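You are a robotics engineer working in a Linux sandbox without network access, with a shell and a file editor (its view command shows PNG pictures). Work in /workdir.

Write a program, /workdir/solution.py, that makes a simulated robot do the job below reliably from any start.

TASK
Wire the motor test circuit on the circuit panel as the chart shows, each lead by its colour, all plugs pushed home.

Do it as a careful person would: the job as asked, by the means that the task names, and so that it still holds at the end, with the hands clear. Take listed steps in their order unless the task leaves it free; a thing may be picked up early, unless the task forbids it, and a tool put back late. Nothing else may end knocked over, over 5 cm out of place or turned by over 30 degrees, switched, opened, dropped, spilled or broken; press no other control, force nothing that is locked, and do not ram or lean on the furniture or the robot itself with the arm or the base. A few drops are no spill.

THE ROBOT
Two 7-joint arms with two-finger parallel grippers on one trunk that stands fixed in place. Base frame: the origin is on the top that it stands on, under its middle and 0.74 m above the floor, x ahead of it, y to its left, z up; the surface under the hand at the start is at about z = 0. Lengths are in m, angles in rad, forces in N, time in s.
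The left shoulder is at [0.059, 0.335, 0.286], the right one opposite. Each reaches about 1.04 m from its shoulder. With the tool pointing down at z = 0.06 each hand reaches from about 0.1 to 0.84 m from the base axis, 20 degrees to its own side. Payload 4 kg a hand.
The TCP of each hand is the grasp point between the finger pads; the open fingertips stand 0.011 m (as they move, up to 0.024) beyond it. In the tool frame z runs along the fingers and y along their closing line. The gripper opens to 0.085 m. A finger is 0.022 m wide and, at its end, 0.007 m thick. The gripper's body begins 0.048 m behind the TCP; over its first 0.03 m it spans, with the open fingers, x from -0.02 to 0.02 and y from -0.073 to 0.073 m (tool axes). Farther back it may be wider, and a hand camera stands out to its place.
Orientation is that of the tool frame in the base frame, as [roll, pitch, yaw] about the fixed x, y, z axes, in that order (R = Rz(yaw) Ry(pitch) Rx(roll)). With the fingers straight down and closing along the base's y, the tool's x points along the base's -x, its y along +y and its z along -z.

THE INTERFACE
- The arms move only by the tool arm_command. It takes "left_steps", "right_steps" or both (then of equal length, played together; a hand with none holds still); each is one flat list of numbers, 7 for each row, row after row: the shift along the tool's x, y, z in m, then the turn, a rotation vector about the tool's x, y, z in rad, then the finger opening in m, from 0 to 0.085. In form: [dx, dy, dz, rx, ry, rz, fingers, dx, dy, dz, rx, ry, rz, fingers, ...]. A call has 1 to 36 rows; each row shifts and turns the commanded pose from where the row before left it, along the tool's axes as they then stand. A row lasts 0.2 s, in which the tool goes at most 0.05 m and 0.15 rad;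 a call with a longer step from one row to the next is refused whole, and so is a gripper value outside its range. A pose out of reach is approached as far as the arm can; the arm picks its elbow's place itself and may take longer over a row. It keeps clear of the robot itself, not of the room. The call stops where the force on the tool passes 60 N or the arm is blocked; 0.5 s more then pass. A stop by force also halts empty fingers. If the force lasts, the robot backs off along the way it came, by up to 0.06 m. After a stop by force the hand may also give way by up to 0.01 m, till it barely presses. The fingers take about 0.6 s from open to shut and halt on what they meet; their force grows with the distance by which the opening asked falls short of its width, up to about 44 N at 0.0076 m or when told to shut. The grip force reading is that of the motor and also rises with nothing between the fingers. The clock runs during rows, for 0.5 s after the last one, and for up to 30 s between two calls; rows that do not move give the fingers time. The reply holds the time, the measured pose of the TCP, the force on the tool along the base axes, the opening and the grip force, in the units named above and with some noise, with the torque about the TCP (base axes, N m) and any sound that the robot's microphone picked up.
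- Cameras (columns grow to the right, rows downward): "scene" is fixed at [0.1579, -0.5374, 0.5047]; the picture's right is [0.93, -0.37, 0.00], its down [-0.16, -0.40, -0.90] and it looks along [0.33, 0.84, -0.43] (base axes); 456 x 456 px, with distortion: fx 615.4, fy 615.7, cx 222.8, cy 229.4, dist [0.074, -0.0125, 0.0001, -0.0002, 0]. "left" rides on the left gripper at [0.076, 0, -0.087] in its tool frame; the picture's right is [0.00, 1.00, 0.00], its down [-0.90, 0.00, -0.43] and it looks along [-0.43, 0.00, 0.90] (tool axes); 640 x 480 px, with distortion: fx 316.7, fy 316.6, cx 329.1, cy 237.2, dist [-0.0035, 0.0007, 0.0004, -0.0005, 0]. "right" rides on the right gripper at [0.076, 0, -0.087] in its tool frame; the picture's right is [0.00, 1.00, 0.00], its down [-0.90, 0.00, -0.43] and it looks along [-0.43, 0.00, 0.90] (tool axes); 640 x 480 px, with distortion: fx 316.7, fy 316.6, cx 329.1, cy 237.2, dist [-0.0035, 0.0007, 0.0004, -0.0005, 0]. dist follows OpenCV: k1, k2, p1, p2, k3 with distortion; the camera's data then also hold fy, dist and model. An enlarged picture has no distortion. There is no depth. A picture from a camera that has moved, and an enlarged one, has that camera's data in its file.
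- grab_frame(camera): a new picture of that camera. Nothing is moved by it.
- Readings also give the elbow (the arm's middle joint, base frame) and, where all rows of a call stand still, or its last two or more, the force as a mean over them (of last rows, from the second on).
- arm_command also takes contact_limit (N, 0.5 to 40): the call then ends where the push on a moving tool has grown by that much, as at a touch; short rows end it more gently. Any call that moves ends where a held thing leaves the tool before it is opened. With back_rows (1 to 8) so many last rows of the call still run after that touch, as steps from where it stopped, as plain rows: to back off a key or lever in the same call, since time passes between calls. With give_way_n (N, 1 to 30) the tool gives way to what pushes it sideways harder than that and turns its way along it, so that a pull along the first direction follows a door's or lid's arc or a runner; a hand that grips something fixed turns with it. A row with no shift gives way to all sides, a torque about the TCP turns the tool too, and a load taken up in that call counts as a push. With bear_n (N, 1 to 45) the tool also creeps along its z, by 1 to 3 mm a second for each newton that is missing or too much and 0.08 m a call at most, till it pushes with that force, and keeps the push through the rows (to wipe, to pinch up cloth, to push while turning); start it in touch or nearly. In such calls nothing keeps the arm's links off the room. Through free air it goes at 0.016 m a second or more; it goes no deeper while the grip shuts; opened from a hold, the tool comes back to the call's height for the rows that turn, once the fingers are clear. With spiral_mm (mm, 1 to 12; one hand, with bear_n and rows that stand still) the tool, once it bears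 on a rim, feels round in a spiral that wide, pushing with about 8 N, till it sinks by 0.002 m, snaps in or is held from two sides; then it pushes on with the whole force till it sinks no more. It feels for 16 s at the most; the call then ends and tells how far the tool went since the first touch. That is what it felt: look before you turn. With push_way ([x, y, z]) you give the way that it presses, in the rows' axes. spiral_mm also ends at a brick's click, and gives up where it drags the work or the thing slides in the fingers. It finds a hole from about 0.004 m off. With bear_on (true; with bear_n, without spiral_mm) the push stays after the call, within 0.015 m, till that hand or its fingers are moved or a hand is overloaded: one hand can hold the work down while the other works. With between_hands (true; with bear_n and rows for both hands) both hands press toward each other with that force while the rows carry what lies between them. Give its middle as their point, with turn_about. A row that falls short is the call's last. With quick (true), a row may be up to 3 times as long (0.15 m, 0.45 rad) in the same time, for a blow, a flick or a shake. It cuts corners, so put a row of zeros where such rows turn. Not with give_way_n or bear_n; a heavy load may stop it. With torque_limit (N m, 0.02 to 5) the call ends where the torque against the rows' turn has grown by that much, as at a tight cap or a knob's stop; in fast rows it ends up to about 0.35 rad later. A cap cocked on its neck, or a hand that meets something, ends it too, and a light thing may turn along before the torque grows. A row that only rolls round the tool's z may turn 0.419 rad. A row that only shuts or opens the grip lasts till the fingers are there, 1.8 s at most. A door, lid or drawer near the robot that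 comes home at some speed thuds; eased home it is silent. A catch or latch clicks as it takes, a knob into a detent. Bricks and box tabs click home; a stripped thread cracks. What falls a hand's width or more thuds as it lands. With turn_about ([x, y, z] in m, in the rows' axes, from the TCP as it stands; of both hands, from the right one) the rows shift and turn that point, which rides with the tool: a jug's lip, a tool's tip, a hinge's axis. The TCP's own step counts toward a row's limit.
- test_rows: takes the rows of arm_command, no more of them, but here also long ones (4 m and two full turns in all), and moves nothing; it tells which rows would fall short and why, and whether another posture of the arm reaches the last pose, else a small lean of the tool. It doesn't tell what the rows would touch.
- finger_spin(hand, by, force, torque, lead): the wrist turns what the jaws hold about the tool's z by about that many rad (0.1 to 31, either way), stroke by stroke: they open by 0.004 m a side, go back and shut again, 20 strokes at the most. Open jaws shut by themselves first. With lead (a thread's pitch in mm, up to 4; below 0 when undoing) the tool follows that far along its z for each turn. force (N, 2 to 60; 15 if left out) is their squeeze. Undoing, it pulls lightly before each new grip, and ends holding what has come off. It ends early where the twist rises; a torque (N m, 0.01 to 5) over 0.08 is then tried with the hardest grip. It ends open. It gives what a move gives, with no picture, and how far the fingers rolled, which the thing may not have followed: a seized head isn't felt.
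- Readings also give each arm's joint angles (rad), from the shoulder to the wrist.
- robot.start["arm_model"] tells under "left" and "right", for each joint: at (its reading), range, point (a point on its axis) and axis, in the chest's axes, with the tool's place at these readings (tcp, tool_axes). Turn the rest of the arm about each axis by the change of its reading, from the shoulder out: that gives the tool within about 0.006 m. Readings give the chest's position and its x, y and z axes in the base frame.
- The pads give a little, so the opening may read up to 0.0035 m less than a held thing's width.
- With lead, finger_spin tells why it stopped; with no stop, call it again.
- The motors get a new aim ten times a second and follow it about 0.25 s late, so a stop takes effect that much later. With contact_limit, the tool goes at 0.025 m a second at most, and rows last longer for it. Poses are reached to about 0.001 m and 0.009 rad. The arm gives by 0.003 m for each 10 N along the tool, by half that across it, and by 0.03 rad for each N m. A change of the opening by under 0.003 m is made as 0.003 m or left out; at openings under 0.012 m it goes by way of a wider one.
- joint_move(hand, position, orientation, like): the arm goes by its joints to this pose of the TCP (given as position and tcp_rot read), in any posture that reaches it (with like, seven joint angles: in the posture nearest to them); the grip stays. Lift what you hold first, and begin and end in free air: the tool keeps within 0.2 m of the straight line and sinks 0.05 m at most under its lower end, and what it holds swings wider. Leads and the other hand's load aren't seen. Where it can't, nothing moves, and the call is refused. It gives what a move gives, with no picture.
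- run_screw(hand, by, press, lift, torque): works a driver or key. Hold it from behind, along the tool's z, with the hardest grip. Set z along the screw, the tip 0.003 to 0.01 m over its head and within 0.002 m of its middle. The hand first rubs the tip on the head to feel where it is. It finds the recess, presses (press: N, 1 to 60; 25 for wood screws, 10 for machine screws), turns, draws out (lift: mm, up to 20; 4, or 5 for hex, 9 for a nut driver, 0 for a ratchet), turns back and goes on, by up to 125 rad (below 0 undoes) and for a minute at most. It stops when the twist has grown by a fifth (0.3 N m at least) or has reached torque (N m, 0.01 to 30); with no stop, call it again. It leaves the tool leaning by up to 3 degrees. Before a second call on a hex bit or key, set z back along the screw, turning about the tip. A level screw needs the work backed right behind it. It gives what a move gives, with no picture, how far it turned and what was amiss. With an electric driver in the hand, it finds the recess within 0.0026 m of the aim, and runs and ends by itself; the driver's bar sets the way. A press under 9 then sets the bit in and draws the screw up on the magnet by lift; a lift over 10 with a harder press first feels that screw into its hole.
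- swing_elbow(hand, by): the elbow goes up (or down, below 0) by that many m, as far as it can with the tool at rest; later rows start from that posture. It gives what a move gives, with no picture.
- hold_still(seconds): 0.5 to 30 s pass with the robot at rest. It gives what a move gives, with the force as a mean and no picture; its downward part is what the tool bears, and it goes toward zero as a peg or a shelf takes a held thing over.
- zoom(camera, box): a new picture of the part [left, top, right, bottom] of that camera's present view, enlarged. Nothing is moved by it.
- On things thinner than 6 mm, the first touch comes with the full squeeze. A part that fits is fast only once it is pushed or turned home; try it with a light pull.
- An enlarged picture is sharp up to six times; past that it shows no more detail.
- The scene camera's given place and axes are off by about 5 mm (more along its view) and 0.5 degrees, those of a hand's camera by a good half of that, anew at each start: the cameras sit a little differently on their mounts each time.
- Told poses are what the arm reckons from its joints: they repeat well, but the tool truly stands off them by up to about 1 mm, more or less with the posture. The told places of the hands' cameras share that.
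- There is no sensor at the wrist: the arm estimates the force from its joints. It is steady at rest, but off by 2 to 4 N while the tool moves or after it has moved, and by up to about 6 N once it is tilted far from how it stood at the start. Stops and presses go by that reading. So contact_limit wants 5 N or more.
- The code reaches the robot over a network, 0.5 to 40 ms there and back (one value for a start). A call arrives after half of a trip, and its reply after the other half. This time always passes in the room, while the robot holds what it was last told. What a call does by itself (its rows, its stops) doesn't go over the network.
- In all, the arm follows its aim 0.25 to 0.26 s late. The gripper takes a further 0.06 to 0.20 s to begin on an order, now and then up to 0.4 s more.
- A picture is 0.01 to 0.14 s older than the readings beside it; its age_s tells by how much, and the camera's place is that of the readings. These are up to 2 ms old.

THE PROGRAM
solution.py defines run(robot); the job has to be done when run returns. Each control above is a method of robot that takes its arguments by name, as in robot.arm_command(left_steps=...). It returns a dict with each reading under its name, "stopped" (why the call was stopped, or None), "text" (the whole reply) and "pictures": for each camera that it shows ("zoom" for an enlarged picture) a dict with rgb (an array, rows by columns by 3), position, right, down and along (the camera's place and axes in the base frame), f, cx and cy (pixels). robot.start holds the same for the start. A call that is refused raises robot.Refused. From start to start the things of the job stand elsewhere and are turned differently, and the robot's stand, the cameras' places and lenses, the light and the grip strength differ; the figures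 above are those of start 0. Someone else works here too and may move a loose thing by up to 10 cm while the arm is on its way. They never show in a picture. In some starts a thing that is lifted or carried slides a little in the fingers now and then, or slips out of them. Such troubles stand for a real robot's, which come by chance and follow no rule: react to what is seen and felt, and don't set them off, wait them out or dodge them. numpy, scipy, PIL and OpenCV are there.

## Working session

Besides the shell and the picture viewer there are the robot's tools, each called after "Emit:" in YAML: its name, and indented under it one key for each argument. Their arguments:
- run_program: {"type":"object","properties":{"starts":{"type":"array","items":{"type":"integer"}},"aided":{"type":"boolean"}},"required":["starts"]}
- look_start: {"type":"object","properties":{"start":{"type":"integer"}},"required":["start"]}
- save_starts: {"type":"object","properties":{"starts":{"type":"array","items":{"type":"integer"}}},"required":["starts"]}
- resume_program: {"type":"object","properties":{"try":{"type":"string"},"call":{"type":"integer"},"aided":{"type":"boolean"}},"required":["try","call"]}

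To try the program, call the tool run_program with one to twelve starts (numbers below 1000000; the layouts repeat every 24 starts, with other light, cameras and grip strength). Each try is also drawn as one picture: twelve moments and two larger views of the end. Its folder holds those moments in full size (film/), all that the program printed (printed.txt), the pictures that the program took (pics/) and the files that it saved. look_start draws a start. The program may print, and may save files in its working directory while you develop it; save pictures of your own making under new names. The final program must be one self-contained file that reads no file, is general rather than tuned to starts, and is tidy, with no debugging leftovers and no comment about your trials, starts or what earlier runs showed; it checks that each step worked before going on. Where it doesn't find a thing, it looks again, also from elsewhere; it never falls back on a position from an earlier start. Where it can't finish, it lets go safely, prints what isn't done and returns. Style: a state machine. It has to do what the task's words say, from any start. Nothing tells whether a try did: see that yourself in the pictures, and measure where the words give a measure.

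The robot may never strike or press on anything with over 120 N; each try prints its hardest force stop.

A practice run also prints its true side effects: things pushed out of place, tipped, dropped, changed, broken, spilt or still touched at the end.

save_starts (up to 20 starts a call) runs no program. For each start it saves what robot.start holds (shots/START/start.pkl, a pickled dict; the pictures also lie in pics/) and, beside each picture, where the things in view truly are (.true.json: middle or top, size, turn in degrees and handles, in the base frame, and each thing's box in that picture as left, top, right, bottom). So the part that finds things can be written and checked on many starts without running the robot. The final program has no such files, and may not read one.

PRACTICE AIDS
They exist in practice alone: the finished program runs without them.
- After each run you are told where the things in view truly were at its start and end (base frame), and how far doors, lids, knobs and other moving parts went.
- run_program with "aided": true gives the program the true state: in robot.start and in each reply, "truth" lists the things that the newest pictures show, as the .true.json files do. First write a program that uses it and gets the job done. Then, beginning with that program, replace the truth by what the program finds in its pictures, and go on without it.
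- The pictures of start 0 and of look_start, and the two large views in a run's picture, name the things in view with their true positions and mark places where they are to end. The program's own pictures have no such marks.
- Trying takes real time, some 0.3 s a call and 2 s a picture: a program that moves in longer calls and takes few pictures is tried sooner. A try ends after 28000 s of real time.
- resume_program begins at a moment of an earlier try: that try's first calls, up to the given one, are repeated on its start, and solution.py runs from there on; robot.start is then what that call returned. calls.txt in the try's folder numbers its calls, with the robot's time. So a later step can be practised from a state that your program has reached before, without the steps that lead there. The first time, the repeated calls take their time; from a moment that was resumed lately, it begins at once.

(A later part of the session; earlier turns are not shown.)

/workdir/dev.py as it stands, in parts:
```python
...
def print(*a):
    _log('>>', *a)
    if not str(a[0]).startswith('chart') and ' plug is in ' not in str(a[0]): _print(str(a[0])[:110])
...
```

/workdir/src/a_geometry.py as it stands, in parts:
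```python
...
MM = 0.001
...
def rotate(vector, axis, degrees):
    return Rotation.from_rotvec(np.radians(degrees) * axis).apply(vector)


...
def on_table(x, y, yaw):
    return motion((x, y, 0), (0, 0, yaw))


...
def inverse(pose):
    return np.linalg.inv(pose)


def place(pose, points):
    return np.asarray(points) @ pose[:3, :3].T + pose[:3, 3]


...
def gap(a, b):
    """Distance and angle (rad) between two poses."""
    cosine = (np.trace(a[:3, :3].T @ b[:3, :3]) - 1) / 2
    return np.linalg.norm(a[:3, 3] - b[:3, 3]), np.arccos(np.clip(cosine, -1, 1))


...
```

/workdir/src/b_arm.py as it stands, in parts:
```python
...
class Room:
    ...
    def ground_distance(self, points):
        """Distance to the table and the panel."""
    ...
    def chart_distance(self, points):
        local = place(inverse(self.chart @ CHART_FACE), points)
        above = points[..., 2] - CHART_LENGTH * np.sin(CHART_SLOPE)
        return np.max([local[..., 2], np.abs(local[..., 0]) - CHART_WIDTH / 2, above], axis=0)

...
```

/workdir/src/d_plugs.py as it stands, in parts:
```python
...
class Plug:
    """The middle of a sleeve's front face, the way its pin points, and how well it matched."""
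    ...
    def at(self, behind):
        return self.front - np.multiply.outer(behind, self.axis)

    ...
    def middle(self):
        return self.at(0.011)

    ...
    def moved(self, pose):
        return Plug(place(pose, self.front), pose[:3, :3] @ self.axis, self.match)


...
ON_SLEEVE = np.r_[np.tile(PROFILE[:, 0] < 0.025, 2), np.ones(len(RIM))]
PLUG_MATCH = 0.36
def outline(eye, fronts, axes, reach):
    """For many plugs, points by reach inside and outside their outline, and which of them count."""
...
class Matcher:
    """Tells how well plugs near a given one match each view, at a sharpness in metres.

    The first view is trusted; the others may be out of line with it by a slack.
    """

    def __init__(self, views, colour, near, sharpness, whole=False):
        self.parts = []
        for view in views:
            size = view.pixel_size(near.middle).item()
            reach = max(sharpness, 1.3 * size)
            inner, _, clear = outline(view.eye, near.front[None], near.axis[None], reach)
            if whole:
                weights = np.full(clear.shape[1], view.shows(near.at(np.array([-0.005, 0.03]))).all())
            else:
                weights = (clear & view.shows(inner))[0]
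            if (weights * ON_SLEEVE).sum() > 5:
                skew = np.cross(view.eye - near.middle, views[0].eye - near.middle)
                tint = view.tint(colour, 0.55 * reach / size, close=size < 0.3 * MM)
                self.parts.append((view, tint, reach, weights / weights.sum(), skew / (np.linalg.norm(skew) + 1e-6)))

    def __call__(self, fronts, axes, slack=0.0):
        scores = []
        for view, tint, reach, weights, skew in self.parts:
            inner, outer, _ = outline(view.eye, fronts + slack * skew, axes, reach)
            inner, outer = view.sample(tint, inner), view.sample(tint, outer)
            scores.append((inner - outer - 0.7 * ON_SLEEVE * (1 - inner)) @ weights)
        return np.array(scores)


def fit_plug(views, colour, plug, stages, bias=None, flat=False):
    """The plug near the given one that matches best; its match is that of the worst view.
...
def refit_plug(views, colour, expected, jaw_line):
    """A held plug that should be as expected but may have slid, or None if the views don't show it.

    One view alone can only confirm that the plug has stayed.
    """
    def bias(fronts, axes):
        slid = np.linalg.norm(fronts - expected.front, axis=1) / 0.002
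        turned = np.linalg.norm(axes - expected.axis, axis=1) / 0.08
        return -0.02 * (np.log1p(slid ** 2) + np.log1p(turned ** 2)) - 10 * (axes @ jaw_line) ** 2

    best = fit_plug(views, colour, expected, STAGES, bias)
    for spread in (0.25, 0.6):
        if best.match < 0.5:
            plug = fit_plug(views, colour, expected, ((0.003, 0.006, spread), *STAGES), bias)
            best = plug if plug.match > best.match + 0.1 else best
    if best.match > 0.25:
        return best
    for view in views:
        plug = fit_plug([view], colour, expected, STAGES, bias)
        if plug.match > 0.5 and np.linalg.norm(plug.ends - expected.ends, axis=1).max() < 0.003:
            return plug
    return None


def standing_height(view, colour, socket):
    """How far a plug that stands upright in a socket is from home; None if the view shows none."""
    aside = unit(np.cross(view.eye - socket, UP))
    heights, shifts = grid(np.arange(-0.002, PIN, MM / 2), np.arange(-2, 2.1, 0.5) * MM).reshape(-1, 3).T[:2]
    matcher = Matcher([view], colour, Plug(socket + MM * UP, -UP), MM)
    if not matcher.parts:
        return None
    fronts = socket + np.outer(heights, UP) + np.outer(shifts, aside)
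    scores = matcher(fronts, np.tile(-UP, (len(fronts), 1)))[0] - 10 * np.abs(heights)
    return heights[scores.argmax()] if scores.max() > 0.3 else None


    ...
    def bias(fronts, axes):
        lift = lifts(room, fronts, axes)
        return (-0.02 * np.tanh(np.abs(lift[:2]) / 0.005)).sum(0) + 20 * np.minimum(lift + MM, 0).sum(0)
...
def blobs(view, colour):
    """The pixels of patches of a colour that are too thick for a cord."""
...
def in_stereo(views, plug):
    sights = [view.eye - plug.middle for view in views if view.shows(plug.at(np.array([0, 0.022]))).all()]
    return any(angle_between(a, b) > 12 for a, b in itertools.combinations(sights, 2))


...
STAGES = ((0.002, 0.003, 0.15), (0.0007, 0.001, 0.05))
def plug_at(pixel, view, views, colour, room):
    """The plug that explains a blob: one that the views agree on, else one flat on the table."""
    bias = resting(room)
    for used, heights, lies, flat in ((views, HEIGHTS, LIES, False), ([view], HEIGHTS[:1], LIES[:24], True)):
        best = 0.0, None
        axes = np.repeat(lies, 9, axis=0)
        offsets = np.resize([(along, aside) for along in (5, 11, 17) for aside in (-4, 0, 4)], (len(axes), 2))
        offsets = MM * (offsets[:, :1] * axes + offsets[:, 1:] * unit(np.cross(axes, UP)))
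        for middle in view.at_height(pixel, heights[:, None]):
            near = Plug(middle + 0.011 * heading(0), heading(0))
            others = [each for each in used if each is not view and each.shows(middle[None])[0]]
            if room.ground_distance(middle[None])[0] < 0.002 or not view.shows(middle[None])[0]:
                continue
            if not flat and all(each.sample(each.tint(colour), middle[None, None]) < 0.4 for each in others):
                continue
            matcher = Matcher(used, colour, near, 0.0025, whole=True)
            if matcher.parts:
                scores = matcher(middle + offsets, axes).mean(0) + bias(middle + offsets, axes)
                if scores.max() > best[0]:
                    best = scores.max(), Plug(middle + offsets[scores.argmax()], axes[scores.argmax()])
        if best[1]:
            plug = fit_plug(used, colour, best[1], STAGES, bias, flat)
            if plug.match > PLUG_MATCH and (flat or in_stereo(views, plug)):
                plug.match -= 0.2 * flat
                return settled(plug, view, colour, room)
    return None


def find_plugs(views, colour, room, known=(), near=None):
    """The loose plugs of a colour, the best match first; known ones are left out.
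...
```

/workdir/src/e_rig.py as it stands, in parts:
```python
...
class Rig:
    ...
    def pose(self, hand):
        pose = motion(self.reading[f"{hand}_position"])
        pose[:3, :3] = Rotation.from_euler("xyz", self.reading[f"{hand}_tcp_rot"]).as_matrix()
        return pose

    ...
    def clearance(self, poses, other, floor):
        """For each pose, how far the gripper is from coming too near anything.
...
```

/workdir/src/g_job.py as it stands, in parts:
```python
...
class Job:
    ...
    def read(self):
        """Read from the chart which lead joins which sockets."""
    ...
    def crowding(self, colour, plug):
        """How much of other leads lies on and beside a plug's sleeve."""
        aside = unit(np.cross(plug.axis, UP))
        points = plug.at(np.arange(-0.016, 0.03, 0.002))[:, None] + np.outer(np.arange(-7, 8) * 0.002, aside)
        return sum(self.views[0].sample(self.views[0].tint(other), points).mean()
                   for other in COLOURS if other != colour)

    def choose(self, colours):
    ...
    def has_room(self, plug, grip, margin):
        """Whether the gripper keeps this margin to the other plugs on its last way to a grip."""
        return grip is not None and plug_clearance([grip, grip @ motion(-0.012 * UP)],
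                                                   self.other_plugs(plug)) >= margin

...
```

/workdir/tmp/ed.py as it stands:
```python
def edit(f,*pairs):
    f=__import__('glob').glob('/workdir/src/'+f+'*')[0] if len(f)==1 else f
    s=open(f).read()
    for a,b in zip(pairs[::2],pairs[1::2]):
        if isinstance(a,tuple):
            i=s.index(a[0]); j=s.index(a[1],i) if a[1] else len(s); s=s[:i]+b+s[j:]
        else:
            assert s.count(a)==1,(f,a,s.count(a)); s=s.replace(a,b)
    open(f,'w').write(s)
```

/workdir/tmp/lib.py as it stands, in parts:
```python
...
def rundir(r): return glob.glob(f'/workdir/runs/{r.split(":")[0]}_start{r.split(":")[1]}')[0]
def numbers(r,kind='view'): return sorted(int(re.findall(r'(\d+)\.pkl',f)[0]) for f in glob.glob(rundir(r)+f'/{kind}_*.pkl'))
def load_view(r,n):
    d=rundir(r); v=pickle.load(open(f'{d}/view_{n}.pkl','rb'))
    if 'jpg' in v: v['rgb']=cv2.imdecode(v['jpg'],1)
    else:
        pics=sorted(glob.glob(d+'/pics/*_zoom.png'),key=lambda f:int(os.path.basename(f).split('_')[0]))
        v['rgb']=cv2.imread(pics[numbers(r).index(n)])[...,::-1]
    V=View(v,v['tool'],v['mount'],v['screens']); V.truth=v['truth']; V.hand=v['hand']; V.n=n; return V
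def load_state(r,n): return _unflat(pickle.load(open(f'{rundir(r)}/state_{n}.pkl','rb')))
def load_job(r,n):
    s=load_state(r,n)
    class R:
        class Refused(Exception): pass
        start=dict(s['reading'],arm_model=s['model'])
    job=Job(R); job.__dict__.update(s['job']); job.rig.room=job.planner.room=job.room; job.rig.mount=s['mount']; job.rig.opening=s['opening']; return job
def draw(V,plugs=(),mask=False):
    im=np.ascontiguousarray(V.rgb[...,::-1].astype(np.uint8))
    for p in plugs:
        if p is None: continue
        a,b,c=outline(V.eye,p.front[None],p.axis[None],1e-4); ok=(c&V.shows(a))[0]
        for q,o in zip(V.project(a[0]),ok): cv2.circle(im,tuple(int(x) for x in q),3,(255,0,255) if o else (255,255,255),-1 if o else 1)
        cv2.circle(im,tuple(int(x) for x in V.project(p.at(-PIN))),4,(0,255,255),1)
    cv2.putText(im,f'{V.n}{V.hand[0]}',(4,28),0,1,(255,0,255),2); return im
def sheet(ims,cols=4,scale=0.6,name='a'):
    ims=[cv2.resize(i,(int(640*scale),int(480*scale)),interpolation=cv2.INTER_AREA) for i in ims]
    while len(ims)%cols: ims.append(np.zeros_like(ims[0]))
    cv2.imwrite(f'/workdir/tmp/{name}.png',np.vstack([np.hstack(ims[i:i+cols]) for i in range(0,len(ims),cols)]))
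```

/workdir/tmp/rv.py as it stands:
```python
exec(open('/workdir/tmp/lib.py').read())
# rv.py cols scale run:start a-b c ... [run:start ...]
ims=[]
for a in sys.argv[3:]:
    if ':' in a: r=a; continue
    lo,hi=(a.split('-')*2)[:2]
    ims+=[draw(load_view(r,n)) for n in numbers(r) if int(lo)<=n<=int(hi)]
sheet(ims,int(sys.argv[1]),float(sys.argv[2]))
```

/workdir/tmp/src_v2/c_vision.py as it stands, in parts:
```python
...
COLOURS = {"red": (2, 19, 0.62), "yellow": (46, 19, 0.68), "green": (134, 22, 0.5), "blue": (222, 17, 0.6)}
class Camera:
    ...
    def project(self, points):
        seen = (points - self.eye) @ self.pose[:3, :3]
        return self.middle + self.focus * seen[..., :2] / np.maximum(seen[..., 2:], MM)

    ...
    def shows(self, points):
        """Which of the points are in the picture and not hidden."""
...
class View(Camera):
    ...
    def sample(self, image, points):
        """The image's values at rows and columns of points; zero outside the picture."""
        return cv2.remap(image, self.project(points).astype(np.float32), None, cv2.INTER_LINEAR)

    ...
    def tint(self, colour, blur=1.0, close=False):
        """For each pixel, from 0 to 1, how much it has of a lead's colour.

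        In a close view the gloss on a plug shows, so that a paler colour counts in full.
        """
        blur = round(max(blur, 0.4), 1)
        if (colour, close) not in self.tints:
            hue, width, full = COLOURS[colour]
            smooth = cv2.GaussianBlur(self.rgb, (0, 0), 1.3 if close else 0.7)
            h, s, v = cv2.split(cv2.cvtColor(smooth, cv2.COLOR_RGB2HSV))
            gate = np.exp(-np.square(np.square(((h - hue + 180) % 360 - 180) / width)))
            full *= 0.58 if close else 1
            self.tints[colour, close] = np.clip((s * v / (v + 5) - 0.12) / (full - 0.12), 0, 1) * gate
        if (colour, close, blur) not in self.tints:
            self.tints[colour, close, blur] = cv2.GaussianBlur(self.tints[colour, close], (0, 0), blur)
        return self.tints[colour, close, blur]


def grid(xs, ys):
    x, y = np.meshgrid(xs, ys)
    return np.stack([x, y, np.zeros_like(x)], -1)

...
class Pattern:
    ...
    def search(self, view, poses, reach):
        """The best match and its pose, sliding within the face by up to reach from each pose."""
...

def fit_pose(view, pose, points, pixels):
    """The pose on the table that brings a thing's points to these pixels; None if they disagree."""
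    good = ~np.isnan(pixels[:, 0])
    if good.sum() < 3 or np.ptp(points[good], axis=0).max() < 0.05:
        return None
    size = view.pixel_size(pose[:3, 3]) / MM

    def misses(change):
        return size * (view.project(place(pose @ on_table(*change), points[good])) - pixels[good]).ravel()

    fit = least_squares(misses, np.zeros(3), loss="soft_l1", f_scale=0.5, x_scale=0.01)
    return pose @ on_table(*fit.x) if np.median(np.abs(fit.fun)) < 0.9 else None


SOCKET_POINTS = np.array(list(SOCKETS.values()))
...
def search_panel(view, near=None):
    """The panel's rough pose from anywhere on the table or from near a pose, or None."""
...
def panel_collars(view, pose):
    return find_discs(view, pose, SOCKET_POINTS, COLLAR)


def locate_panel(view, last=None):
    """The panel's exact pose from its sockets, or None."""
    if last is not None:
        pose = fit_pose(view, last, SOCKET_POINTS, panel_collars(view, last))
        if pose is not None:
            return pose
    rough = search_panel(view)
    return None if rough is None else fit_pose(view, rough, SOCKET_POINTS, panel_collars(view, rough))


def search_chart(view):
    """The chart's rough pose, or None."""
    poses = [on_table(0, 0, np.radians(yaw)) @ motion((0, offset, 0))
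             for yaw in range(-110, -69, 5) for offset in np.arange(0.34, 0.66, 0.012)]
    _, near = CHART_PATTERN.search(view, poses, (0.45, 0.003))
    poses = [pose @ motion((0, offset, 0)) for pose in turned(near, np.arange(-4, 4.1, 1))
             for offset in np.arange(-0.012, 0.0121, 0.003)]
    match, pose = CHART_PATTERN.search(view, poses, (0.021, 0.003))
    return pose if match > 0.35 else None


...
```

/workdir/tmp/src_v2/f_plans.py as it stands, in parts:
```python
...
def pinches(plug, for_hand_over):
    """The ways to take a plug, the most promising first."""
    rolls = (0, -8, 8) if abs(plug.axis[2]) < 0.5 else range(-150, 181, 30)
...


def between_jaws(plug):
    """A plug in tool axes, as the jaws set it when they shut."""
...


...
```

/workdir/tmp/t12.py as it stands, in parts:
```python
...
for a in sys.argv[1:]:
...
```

```bash
cd /workdir; sed -n '/^INSERT #230/,/^WATCH #3[0-9][0-9]/p' runs/014_start2/log.txt | cut -c1-200 | head -40; export OMP_NUM_THREADS=1; python tmp/t12.py 014:2@52 014:6@162 | sed 's/  */ /g' | cut -c1-210; python tmp/rv.py 4 0.5 014:2 231-262
```

```text
INSERT #230 t=433
   panel [318.4 178.3] -89.3
   held [ 3.7 36.2] ang 19 moved [-0.4 -0.2] 1 m 0.44 w 10.9 err [-0.5 -0.3  0.5] tilt 89/2
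  #240 arm_command: stopped in row 5 (right hand): the force on the tool changed []
   feel True cam 1 0 16.8
  #241 arm_command:  ['the right tool went since the first touch: [0.0001, -0.0002, -0.0037]']
   home False [ 0.3  0.5 13.3] F [0.3 0.2 8.8]
   panel [317.  179.1] -89.5
   held [ 6.3 31.5] ang 20 moved [ 2.6 -4.7] 1 m 0.49 w 10.9 err [1.4 0.3 2. ] tilt 88/18
  #255 arm_command: stopped in row 5 (right hand): the force on the tool changed []
   feel True cam 1 1 16.9
  #256 arm_command:  ['the right tool went since the first touch: [0.0017, -0.0042, -0.0075]']
   home False [ 2.4 -3.9  9.3] F [-1.1  1.4 10.2]
   panel [316.9 179.6] -89.4
   held [ 4.7 33.1] ang 20 moved [-1.6  1.6] 0 m 0.66 w 10.9 err [-0.5  2.5 -0.9] tilt 88/43
   feel True cam -90 2 10.3
  #270 arm_command: stopped in row 4 (right hand): it sank and bears again, or i ['the right tool went since the first touch: [0.0005, -0.0012, -0.0141]']
   held [ 5.4 34.3] ang 10 moved [0.7 1.2] 10 m 0.55 w 10.9 err [-0.1  1.3 -5. ] tilt 81/77
   home True [ 0.3 -2.1 -7.4] F [-0.6 -1.1 -0.9]
LET_STAND #272 t=542
>> green plug is in MOTOR -
WATCH #274 t=546
   red BATTERY + [0.292 0.471 0.006] az -167 el 0 m 0.59 ('left', 1, 0, 0, 0, 0.007) True {'r': 2, 'y': 2}
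APPROACH #278 t=553
   [0.293 0.472 0.006] az -168 el 0 m 0.54 err [ 0.4  1.6 -0.5] tilt 0/90
PICK #280 t=559
   w 10.9
HAND_OVER #284 t=567
   meet [0.32  0.448 0.186] (0, 20)
   held [-5.1 20.6] ang 88 moved [-0.7  0.7] 1 m 0.42 w 10.9 err [ 0.5 -1.3 -0.2] tilt 27/65
INSERT #294 t=586
   panel [317.6 178.8] -89.5
   held [ 4.9 35.5] ang 24 moved [0.8 0.1] 4 m 0.51 w 10.9 err [0.6 0.3 0.5] tilt 86/3
   feel True cam -164 0 12.9
  #304 arm_command: stopped in row 4 (right hand): it sank and bears again, or i ['the right tool went since the first touch: [0.0, 0.0001, -0.0197]', 'heard: snap']
   home True [ 2.5 -0.  -7. ] F [-0.5 -0.8  0.8]
LET_STAND #304 t=602
>> red plug is in BATTERY +
WATCH #306 t=606
014:2@52 right METER - [0.257 0.161 0.04 ] joints [ 1.501 0.843 0.478 1.211 2.581 -0.51 -1.789] pose [0.315 0.411 0.199] other [0.372 0.474 0.234] held [ 0.005 -0. 0.038] [0.352 0. 0.936]
 0 reach 1 plugs 1.000 clear 0.078 0.008 - - route 00 route 00
 30 reach 1 plugs 1.000 clear 0.078 0.003 - - route 00 route 00
 60 reach 1 plugs 1.000 clear 0.078 0.003 q [ 1.4 1. 0.7 0.9 2.6 -1.7 -2.9] lc 0.028/0.028 - route 10 route 10
 90 reach 1 plugs 1.000 clear 0.075 0.003 q [ 1.5 1. 0.7 1. 2.7 -1.7 -2.5] lc -0.007/-0.007 - route 00 route 00
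 120 reach 1 plugs 1.000 clear 0.037 0.007 q [ 1.7 0.9 0.7 1.1 2.9 -1.5 -2.1] lc -0.048/-0.048 - route 00 route 00
 150 reach 1 plugs 1.000 clear 0.039 0.010 - - route 00 route 00
 180 reach 1 plugs 1.000 clear 0.061 0.010 - - route 00 route 00
 210 reach 1 plugs 1.000 clear 0.081 0.010 - - route 00 route 00
 240 reach 1 plugs 1.000 clear 0.079 0.007 - - route 00 route 00
 270 reach 1 plugs 1.000 clear 0.078 0.003 - - route 00 route 00
 300 reach 1 plugs 1.000 clear 0.078 0.003 - - route 00 route 00
 330 reach 1 plugs 1.000 clear 0.078 0.003 - - route 00 route 00
014:6@162 left MOTOR + [0.183 0.126 0.04 ] joints [-0.749 0.419 -0.279 1.951 -0.4 1.204 1.92 ] pose [0.362 0.35 0.199] other [0.394 0.281 0.242] held [0.003 0. 0.037] [0.256 0. 0.967]
 0 reach 1 plugs 0.005 clear 0.072 0.001 q [ 0.4 0.3 -0.4 2.2 -0.1 0.9 -0.7] lc 0.056/0.038 - route 00 route 11
 30 reach 1 plugs 0.012 clear 0.072 0.002 q [ 0.3 0.2 -0.4 2.3 -0.3 0.7 -1. ] lc 0.073/0.072 - route 11 route 11
 60 reach 0 plugs 0.019 clear 0.073 0.003 q [ 0.2 0.1 -0.4 2.4 -0.4 0.6 -1.4] lc 0.103/0.103 - route 00 route 10
 90 reach 0 plugs 0.015 clear 0.038 0.003 - - route 00 route 00
 120 reach 0 plugs 0.008 clear 0.035 0.010 - - route 00 route 00
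 150 reach 0 plugs 0.004 clear 0.037 0.009 - - route 00 route 00
 180 reach 0 plugs 0.002 clear 0.054 0.003 q [-0.6 -0.4 -1.5 2.4 -0.4 0.6 2.4] lc 0.058/0.058 - route 00 route 10
 210 reach 1 plugs 0.008 clear 0.045 0.004 q [-0.9 -0.3 -2.1 2.3 0. 0.7 1.5] lc 0.044/0.044 - route 00 route 11
 240 reach 1 plugs 0.015 clear 0.054 0.001 q [ 0.5 0.4 -1. 2.2 0.6 1. 0.2] lc 0.034/0.034 - route 00 route 00
 270 reach 1 plugs 0.011 clear 0.072 0.001 q [ 0.6 0.4 -0.8 2.2 0.4 1. -0. ] lc 0.038/0.007 - route 00 route 10
 300 reach 1 plugs 0.003 clear 0.072 0.009 q [ 0.5 0.4 -0.6 2.1 0.2 1. -0.2] lc 0.046/-0.004 - route 00 route 10
 330 reach 1 plugs 0.004 clear 0.072 0.008 q [ 0.5 0.3 -0.5 2.2 0. 0.9 -0.5] lc 0.053/0.013 - route 00 route 10
[-3.054 -2.199 -3.054 0.035 -3.054 -2.042 -3.054] [3.054 2.199 3.054 2.531 3.054 2.042 3.054]
```

View /workdir/tmp/a.png

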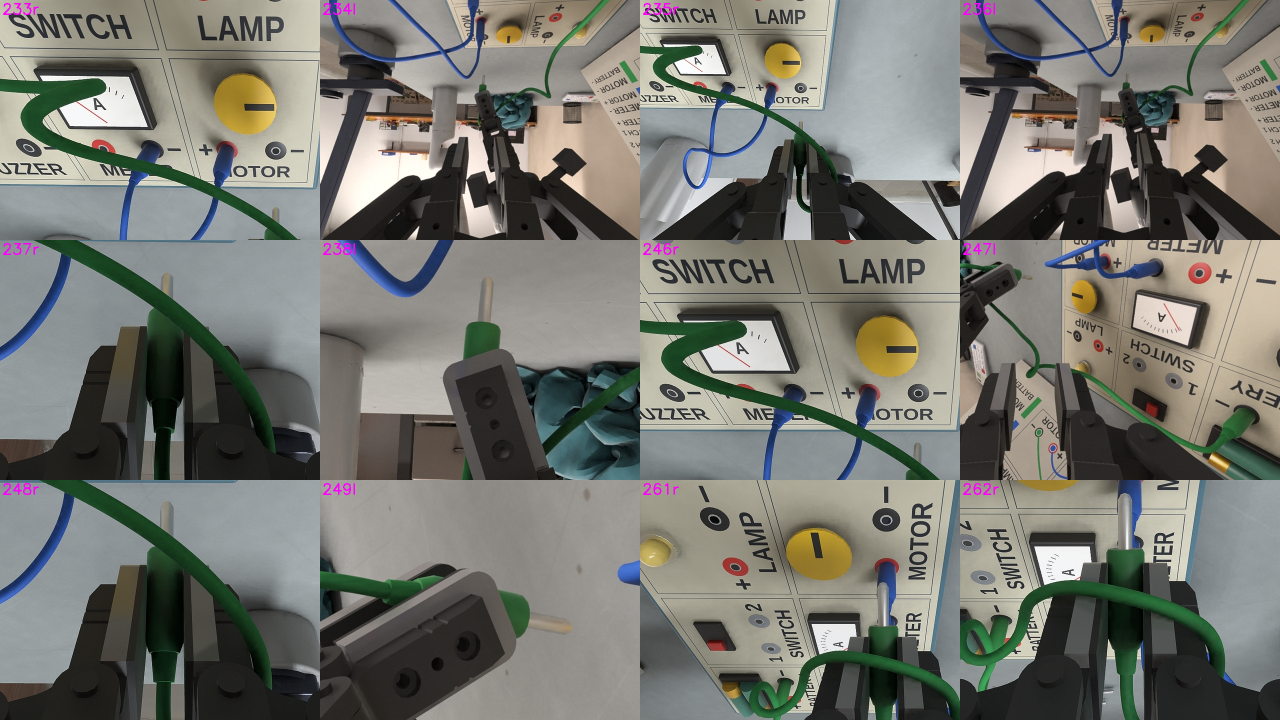

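```bash
cd /workdir; cat > tmp/t17.py <<'P'
exec(open('/workdir/tmp/lib.py').read())
r,st,colour=sys.argv[1],int(sys.argv[2]),sys.argv[3]; job=load_job(r,st); nxt=min([n for n in numbers(r,'state') if n>st]+[9999])
N=[n for n in numbers(r) if st<n<=nxt]; ims=[]
for a,b in zip(N,N[1:]):
    A,B=load_view(r,a),load_view(r,b)
    if b==a+1 and A.hand=='left' and B.hand=='right':
        P=find_plugs([A,B],colour,job.room,job.standing); print(a,[(p.front,p.axis,round(p.match,2)) for p in P],len(blobs(A,colour)),len(blobs(B,colour)))
        ims+=[draw(A,P),draw(B,P)]
        for p in P[:1]:
            pl=[(q,q.pose(p,job.room)) for q in pinches(p,False) if q.hand=='left']; pl=[(q,g) for q,g in pl if g is not None]
            print('   poses',len(pl),'room',sum(job.has_room(p,g,MM) for q,g in pl),sum(job.has_room(p,g,-0.008) for q,g in pl),'clear',sum(job.rig.clearance([g],None,None)[0]>0 for q,g in pl))
sheet(ims[:12],4,0.55)
P
export OMP_NUM_THREADS=1; python tmp/t17.py 014:6 360 green
```

```text
364 [] 0 0
368 [] 1 2
372 [] 0 0
376 [] 0 0
381 [(array([0.463, 0.005, 0.037]), array([-0.453,  0.043, -0.89 ]), np.float64(0.49))] 6 2
   poses 1254 room 1250 1254 clear 0
388 [] 0 0
392 [] 1 0
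396 [] 3 2
400 [] 0 0
405 [] 0 0
411 [] 1 2
415 [] 0 0
```

View /workdir/tmp/a.png

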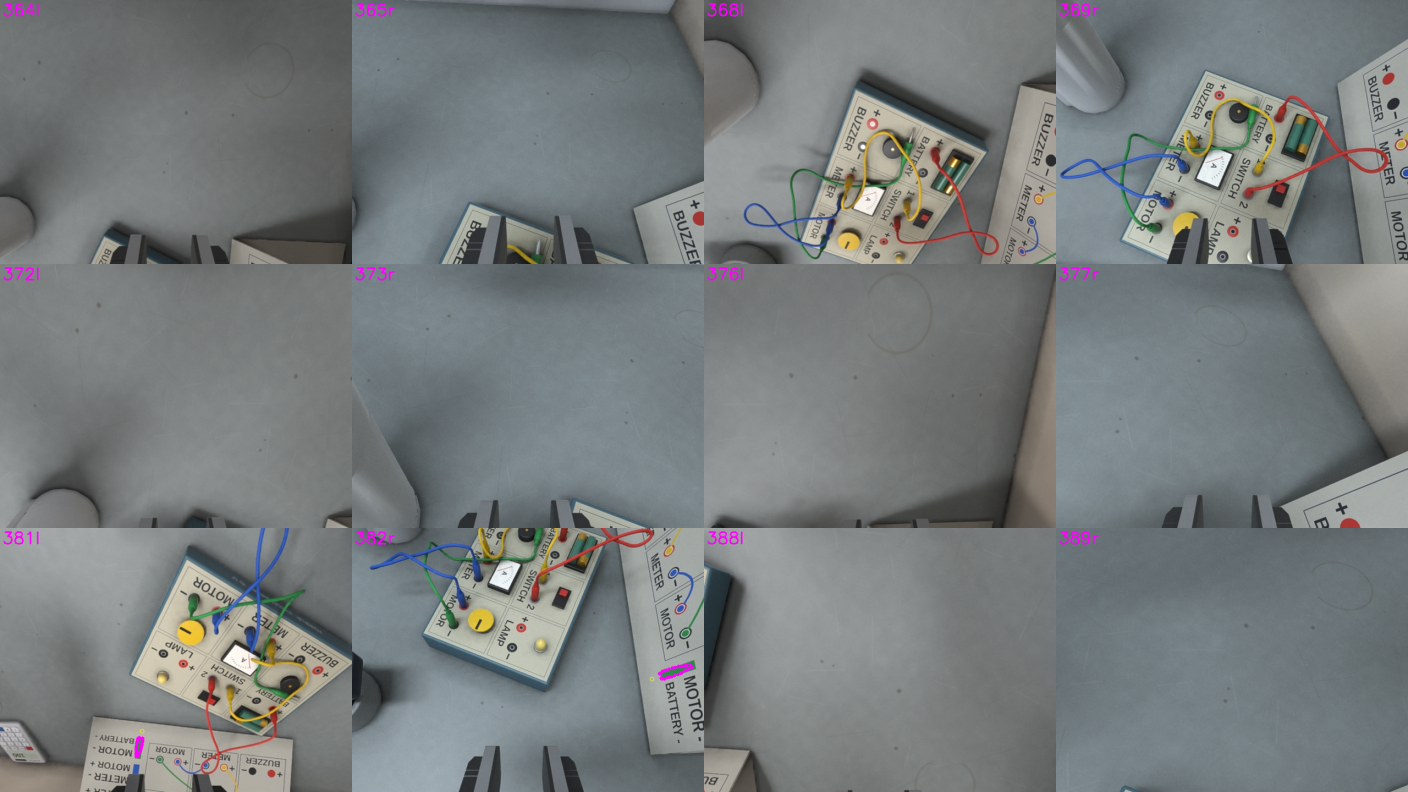

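```bash
cd /workdir; python - <<'P'
import glob,re
out=[]
for f in sorted(glob.glob('runs/01[34]_start*/log.txt')):
    L=open(f).read().split('\n')
    for i,l in enumerate(L):
        m=re.match(r'\s+feel (\w+) cam (\S+) (\d) (\S+)',l)
        if m:
            w=re.search(r'touch: \[(.*?)\]',L[i+1]); 
            out.append((float(m[4]),'T' if 'force on the tool' in L[i-1] else '-', 'snap' if 'snap' in L[i+1] else 'NO', [round(float(x)*1000,1) for x in w[1].split(',')] if w else None))
out.sort(key=lambda x:x[0])
print(' '.join('%.1f%s'%o[:2] for o in out if o[2]=='snap'))
for o in out:
    if o[0]>13.5 or o[2]=='NO': print(o)
P
grep -h -B1 -A3 "since the first" runs/00*/printed.txt | head -20
```

```text
11.7- 11.8- 12.0- 12.1- 12.1T 12.1- 12.1- 12.1- 12.1- 12.2- 12.2- 12.2- 12.3- 12.3- 12.3- 12.3- 12.3- 12.3- 12.3- 12.4- 12.4- 12.4- 12.4- 12.4- 12.4- 12.4- 12.4- 12.5- 12.5- 12.5- 12.6- 12.6- 12.7- 12.7- 12.7- 12.7- 12.7- 12.7- 12.7- 12.7- 12.7- 12.8- 12.8- 12.9- 12.9- 12.9- 12.9- 12.9- 13.0- 13.0- 13.0- 13.1- 13.2- 13.3- 13.4- 14.5T 14.5T 14.9T 15.4T 15.5T 15.5T 15.5T 15.8T 15.9T 16.0T 16.2T 16.3T 16.5T 16.7T 16.9T
(10.3, '-', 'NO', [0.5, -1.2, -14.1])
(13.0, '-', 'NO', [2.3, 1.3, -9.3])
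(14.5, 'T', 'snap', [2.1, 0.7, -16.9])
(14.5, 'T', 'snap', [0.3, -0.4, -15.2])
(14.9, 'T', 'snap', [1.1, -0.2, -11.6])
(15.4, 'T', 'snap', [2.0, -0.5, -15.4])
(15.5, 'T', 'snap', [1.8, -0.5, -11.3])
(15.5, 'T', 'snap', [1.2, -0.2, -24.1])
(15.5, 'T', 'snap', [0.3, -0.2, -12.7])
(15.5, '-', 'NO', [-0.6, 0.1, -4.3])
(15.8, 'T', 'snap', [0.4, 0.4, -15.9])
(15.9, 'T', 'snap', [-0.3, 0.6, -10.8])
(16.0, 'T', 'snap', [1.8, -0.7, -15.4])
(16.0, 'T', 'NO', [-12.8, 3.7, -21.1])
(16.2, 'T', 'NO', [0.9, 0.5, -13.0])
(16.2, 'T', 'snap', [0.2, -0.2, -29.6])
(16.3, 'T', 'snap', [-0.8, -0.1, -11.3])
(16.5, 'T', 'snap', [0.3, 0.0, -16.7])
(16.7, 'T', 'snap', [-0.6, 0.9, -23.6])
(16.8, 'T', 'NO', [0.1, -0.2, -3.7])
(16.9, 'T', 'NO', [1.7, -4.2, -7.5])
(16.9, 'T', 'snap', [0.5, -0.3, -15.0])
right joints allow a turn about the tool's z of: [2.269, -1.745]
the right tool went since the first touch: [-0.0037, -0.0005, -0.017]
chest position: [-0.0002, 0.0001, 0.286]
chest axes: [[1.0, 0.0, 0.0], [0.0, 1.0, 0.0], [0.0, 0.0, 1.0]]
heard: snap
```

```bash
cd /workdir; cat > tmp/e1.py <<'P'
exec(open('/workdir/tmp/ed.py').read())
edit('c','''        return self.tints[colour, close, blur]
''','''        return self.tints[colour, close, blur]

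    def foreign(self, colour, blur):
        """For each pixel, how much it has of the colours of the other leads."""
        return np.max([self.tint(other, blur) for other in COLOURS if other != colour], axis=0)
''',
'''    if good.sum() < 3 or np.ptp(points[good], axis=0).max() < 0.05:
        return None
''','''    if good.sum() < least:
        return None
''','def fit_pose(view, pose, points, pixels):','def fit_pose(view, pose, points, pixels, least=3):',
'''        return size * (view.project(place(pose @ on_table(*change), points[good])) - pixels[good]).ravel()
''','''        seen = view.project(place(pose @ on_table(*change), points[good]))
        return np.append(size * (seen - pixels[good]), 30 * change[2])
''',
('''    if last is not None:
        pose = fit_pose''','def search_chart'),
'''    collars = None if last is None else panel_collars(view, last)
    if last is not None and (pose := fit_pose(view, last, SOCKET_POINTS, collars)) is not None:
        return pose
    if (rough := search_panel(view)) is not None:
        if (pose := fit_pose(view, rough, SOCKET_POINTS, panel_collars(view, rough))) is not None:
            return pose
    pose = None if last is None else fit_pose(view, last, SOCKET_POINTS, collars, least=2)
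    return pose if pose is not None and gap(pose, last)[0] < 0.003 else None


''')
edit('d','''                tint = view.tint(colour, 0.55 * reach / size, close=size < 0.3 * MM)
                self.parts.append((view, tint, reach, weights / weights.sum(), skew / (np.linalg.norm(skew) + 1e-6)))
''','''                tint = view.tint(colour, 0.55 * reach / size, close=size < 0.3 * MM)
                self.parts.append((view, tint, view.foreign(colour, 1), reach, weights / weights.sum(),
                                   skew / (np.linalg.norm(skew) + 1e-6)))
''',
('''        for view, tint, reach, weights, skew in self.parts:''','''        return np.array(scores)'''),
'''        for view, tint, foreign, reach, weights, skew in self.parts:
            inner, outer, _ = outline(view.eye, fronts + slack * skew, axes, reach)
            inner, outer, covered = view.sample(tint, inner), view.sample(tint, outer), view.sample(foreign, inner)
            score = inner - outer - 0.7 * ON_SLEEVE * (1 - inner)
            scores.append((score + np.minimum(1.3 * covered, 1) * (0.1 - score)) @ weights)
''',
'''    The first view is trusted; the others may be out of line with it by a slack.
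''','''    The first view is trusted; the others may be out of line with it by a slack. Where another
    lead crosses a plug, that tells neither for nor against it.
''',
('''    One view alone can only confirm''','''    def bias(fronts, axes):
        slid'''),'''    A poor match, or one view alone, can only confirm that the plug has stayed.
    """
    def is_sure(plug):
        return plug.match > 0.45 and len(Matcher(views, colour, plug, MM).parts) == len(views)

    def has_stayed(plug):
        return np.linalg.norm(plug.ends - expected.ends, axis=1).max() < 0.003

''',
('''    best = fit_plug(views, colour, expected, STAGES, bias)''','''def standing_height'''),
'''    first = fit_plug(views, colour, expected, STAGES, bias)
    if is_sure(first) and has_stayed(first):
        return first
    grip = expected.at(0.012)
    starts = (Plug(grip + 0.012 * axis, axis)
              for axis in (rotate(expected.axis, jaw_line, turn) for turn in (0, -20, 20, -40, 40)))
    fits = [fit_plug(views, colour, start, ((0.003, 0.005, 0.2), *STAGES), bias) for start in starts]
    if sure := list(filter(is_sure, [first, *fits])):
        return max(sure, key=lambda plug: plug.match + 0.1 * has_stayed(plug))
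    if first.match > 0.25 and has_stayed(first):
        return first
    for view in views:
        plug = fit_plug([view], colour, expected, STAGES, bias)
        if plug.match > 0.5 and has_stayed(plug):
            return plug
    return None


''',
'''            if room.ground_distance(middle[None])[0] < 0.002 or not view.shows(middle[None])[0]:
                continue
''','''            if min(room.ground_distance(middle[None]), room.chart_distance(middle[None])) < 0.002:
                continue
            if not view.shows(middle[None])[0]:
                continue
''')
edit('c','''        return np.max([self.tint(other, blur) for other in COLOURS if other != colour], axis=0)
''','''        if colour not in self.tints:
            self.tints[colour] = np.max([self.tint(other) for other in COLOURS if other != colour], axis=0)
        return self.tints[colour]
''','def foreign(self, colour, blur):','def foreign(self, colour):')
edit('d','view.foreign(colour, 1)','view.foreign(colour)')
edit('g','''        return sum(self.views[0].sample(self.views[0].tint(other), points).mean()
                   for other in COLOURS if other != colour)
''','''        return self.views[0].sample(self.views[0].foreign(colour), points).mean()
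''')
P
python tmp/e1.py; cat > tmp/t18.py <<'P'
exec(open('/workdir/tmp/lib.py').read())
E=[]
for r in sys.argv[1:]:
    N=numbers(r); S=numbers(r,'state')
    for st,nx in zip(S,S[1:]):
        s=load_state(r,st)
        if s['state'] not in ('insert','hand_over'): continue
        job=load_job(r,st); held=job.held; c=job.errand.colour; ns=[n for n in N if st<n<=nx]
        meta={n:pickle.load(open(f'{rundir(r)}/view_{n}.pkl','rb')) for n in ns}
        for a in ns:
            if a+1 in meta and meta[a]['hand']!=meta[a+1]['hand'] and min(meta[a]['f'],meta[a+1]['f'])>900 and a+2 not in meta:
                V=[load_view(r,a),load_view(r,a+1)]; pose=[v.tool for v in V if v.hand==job.holder][0]; ex=held.moved(pose)
                t0=time.time(); p=refit_plug(V,c,ex,pose[:3,1]); dt=time.time()-t0
                if p is None: print(r,st,a,s['state'],'NONE'); continue
                T=[t for t in V[0].truth if t['name']==c+' plug']; t=min(T,key=lambda t:np.linalg.norm(p.at(0.0095)-t['centre'])); e=(p.at(0.0095)-t['centre'])*1000
                te=abs(90-np.degrees(np.arcsin(abs(p.axis[2])))-min(t['tilt'],180-t['tilt'])); mv=np.linalg.norm(p.ends-ex.ends,axis=1).max()*1000; parts=len(Matcher(V,c,p,MM).parts)
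                E.append((p.match,np.linalg.norm(e[:2]),abs(e[2]),te,dt))
                if p.match<0.42 or np.linalg.norm(e)>2.3 or te>4.5 or mv>4 or parts<2: print(r,st,a,s['state'],'m %.2f mv %.1f'%(p.match,mv),e.round(1),'te %.0f'%te,parts)
                held=between_jaws(p.moved(inverse(pose)))
print(len(E)); print(np.percentile(E,[5,50,95],axis=0))
P
export OMP_NUM_THREADS=1 OPENBLAS_NUM_THREADS=1; (python tmp/t18.py 013:0 013:5 013:9 013:19 014:1 > tmp/o1.txt &  python tmp/t18.py 014:2 014:3 014:6 014:7 > tmp/o2.txt; wait); cat tmp/o1.txt tmp/o2.txt; python tmp/t17.py 014:6 360 green
```

```text
013:0 31 34 hand_over m 0.78 mv 2.9 [ 0.  -1.7 -1.9] te 2 2
013:0 141 145 insert m 0.62 mv 4.3 [ 0.6 -0.8 -1.7] te 3 2
013:0 203 207 insert m 0.49 mv 14.5 [-3.4 -0.9 -1.5] te 25 2
013:5 46 50 insert m 0.47 mv 12.8 [ 5.6 -0.6 -4.1] te 12 2
013:5 266 269 hand_over m 0.72 mv 23.7 [ 0.  -0.7  0.6] te 2 2
013:5 290 293 hand_over m 0.73 mv 16.9 [-0.2 -0.9  0.1] te 4 2
013:19 157 160 hand_over NONE
77
[[0.468 0.224 0.048 0.098 0.098]
 [0.629 0.839 0.645 1.397 0.112]
 [0.77  1.655 1.569 3.825 0.458]]
014:2 106 109 hand_over m 0.62 mv 11.9 [ 0.4 -1.6  0.4] te 1 2
014:2 230 248 insert m 0.49 mv 5.6 [1.4 0.3 2. ] te 16 2
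014:2 284 287 hand_over m 0.42 mv 1.4 [ 0.5 -1.3 -0.2] te 2 2
014:2 348 352 hand_over m 0.29 mv 1.6 [ 0.9 -0.4  0.9] te 1 2
014:3 32 35 hand_over m 0.36 mv 1.2 [-0.1 -0.9 -0.2] te 0 2
014:3 41 45 insert m 0.32 mv 1.4 [-0.5 -0.1 -0.1] te 1 2
014:3 101 105 insert m 0.37 mv 1.3 [-0.1 -0.3  1.3] te 2 2
014:6 42 46 insert NONE
014:6 42 57 insert m 0.74 mv 9.4 [-0.7 -0.   1.8] te 8 2
014:7 118 122 insert m 0.69 mv 3.8 [-0.3  1.4  0.5] te 5 2
61
[[0.374 0.244 0.122 0.227 0.098]
 [0.628 0.826 0.58  1.016 0.118]
 [0.759 1.654 1.755 4.11  0.493]]
364 [] 0 0
368 [(array([0.305, 0.258, 0.046]), array([ 0.256,  0.953, -0.164]), np.float64(0.4))] 1 2
   poses 36 room 36 36 clear 31
372 [] 0 0
376 [] 0 0
381 [(array([0.463, 0.005, 0.037]), array([-0.453,  0.043, -0.89 ]), np.float64(0.49))] 6 2
   poses 1254 room 1250 1254 clear 0
388 [] 0 0
392 [] 1 0
396 [(array([0.305, 0.257, 0.046]), array([0.276, 0.961, 0.   ]), np.float64(0.36))] 3 2
   poses 26 room 16 26 clear 17
400 [] 0 0
405 [] 0 0
411 [] 1 2
415 [] 0 0
```

```bash
cd /workdir; cat > tmp/e1.py <<'P'
exec(open('/workdir/tmp/ed.py').read())
edit('d',
('''    def is_sure(plug):''','''    def has_stayed'''),'''    def is_sure(plug):
        return plug.match > 0.55 and len(Matcher(views, colour, plug, MM).parts) == len(views)

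''',
'''    if is_sure(first) and has_stayed(first):
        return first
''','''    if first.match > 0.45 and has_stayed(first):
        return first
''',
'''        return max(sure, key=lambda plug: plug.match + 0.1 * has_stayed(plug))
''','''        return max(sure, key=lambda plug: plug.match)
''',
'''            if min(room.ground_distance(middle[None]), room.chart_distance(middle[None])) < 0.002:
                continue
            if not view.shows(middle[None])[0]:
                continue
''','''            if room.ground_distance(middle[None])[0] < 0.002 or not view.shows(middle[None])[0]:
                continue
''',
'''            if plug.match > PLUG_MATCH and (flat or in_stereo(views, plug)):
''','''            on_chart = plug.middle[2] > 0.015 and room.chart_distance(plug.middle[None])[0] < 0.012
            if plug.match > PLUG_MATCH and (flat or in_stereo(views, plug)) and not on_chart:
''')
P
python tmp/e1.py; export OMP_NUM_THREADS=1 OPENBLAS_NUM_THREADS=1; (python tmp/t18.py 013:0 013:5  > tmp/o1.txt &  python tmp/t18.py 014:2 014:6 > tmp/o2.txt; wait); cat tmp/o1.txt tmp/o2.txt; cat > tmp/t15.py <<'P'
exec(open('/workdir/tmp/lib.py').read())
r='014:6'; job=load_job(r,42); V=[load_view(r,46),load_view(r,47)]; pose=V[0].tool; ex=job.held.moved(pose)
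def bias(fronts, axes):
    slid = np.linalg.norm(fronts - ex.front, axis=1) / 0.002
    turned = np.linalg.norm(axes - ex.axis, axis=1) / 0.08
    return -0.02 * (np.log1p(slid ** 2) + np.log1p(turned ** 2)) - 10 * (axes @ pose[:3,1]) ** 2
ims=[]
for vs in (V,V[:1],V[1:]):
    p=fit_plug(vs,'green',ex,STAGES,bias); print(p.match,(p.ends-ex.ends)*1000,Matcher(V,'green',p,0.0007)(p.front[None],p.axis[None]).ravel()); ims+=[draw(v,[p]) for v in V]
ims+=[draw(v,[ex]) for v in V]
sheet(ims,4,0.55)
P
python tmp/t15.py
```

```text
013:0 31 34 hand_over m 0.78 mv 2.9 [ 0.  -1.7 -1.9] te 2 2
013:0 141 145 insert m 0.62 mv 4.3 [ 0.6 -0.8 -1.7] te 3 2
013:5 46 50 insert m 0.40 mv 0.6 [0.  0.6 0.8] te 0 2
013:5 266 269 hand_over m 0.72 mv 23.7 [ 0.  -0.7  0.6] te 2 2
013:5 290 293 hand_over m 0.73 mv 16.9 [-0.2 -0.9  0.1] te 4 2
30
[[0.436 0.286 0.035 0.215 0.092]
 [0.597 0.817 0.621 1.486 0.104]
 [0.774 1.571 1.553 3.626 0.486]]
014:2 106 109 hand_over m 0.62 mv 11.9 [ 0.4 -1.6  0.4] te 1 2
014:2 230 248 insert m 0.55 mv 1.9 [-2.2  0.5 -0.6] te 15 2
014:2 284 287 hand_over m 0.42 mv 1.4 [ 0.5 -1.3 -0.2] te 2 2
014:2 348 352 hand_over m 0.29 mv 1.6 [ 0.9 -0.4  0.9] te 1 2
014:6 42 46 insert NONE
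014:6 42 57 insert m 0.74 mv 9.4 [-0.7 -0.   1.8] te 8 2
36
[[0.427 0.143 0.109 0.314 0.094]
 [0.626 0.808 0.578 0.969 0.105]
 [0.766 1.681 1.765 4.93  0.453]]
0.3679744408680843 [[-3.389  1.365 -1.908]
 [-0.989 -0.04  -1.969]] [ 0.546 -0.019]
0.7370090397198964 [[-5.47   2.215  2.444]
 [11.042 -5.589 -0.845]] [ 0.747 -0.016]
0.24473795825085998 [[-2.075  2.936 -0.155]
 [-2.152  3.039 -0.157]] [-0.094  0.245]
```

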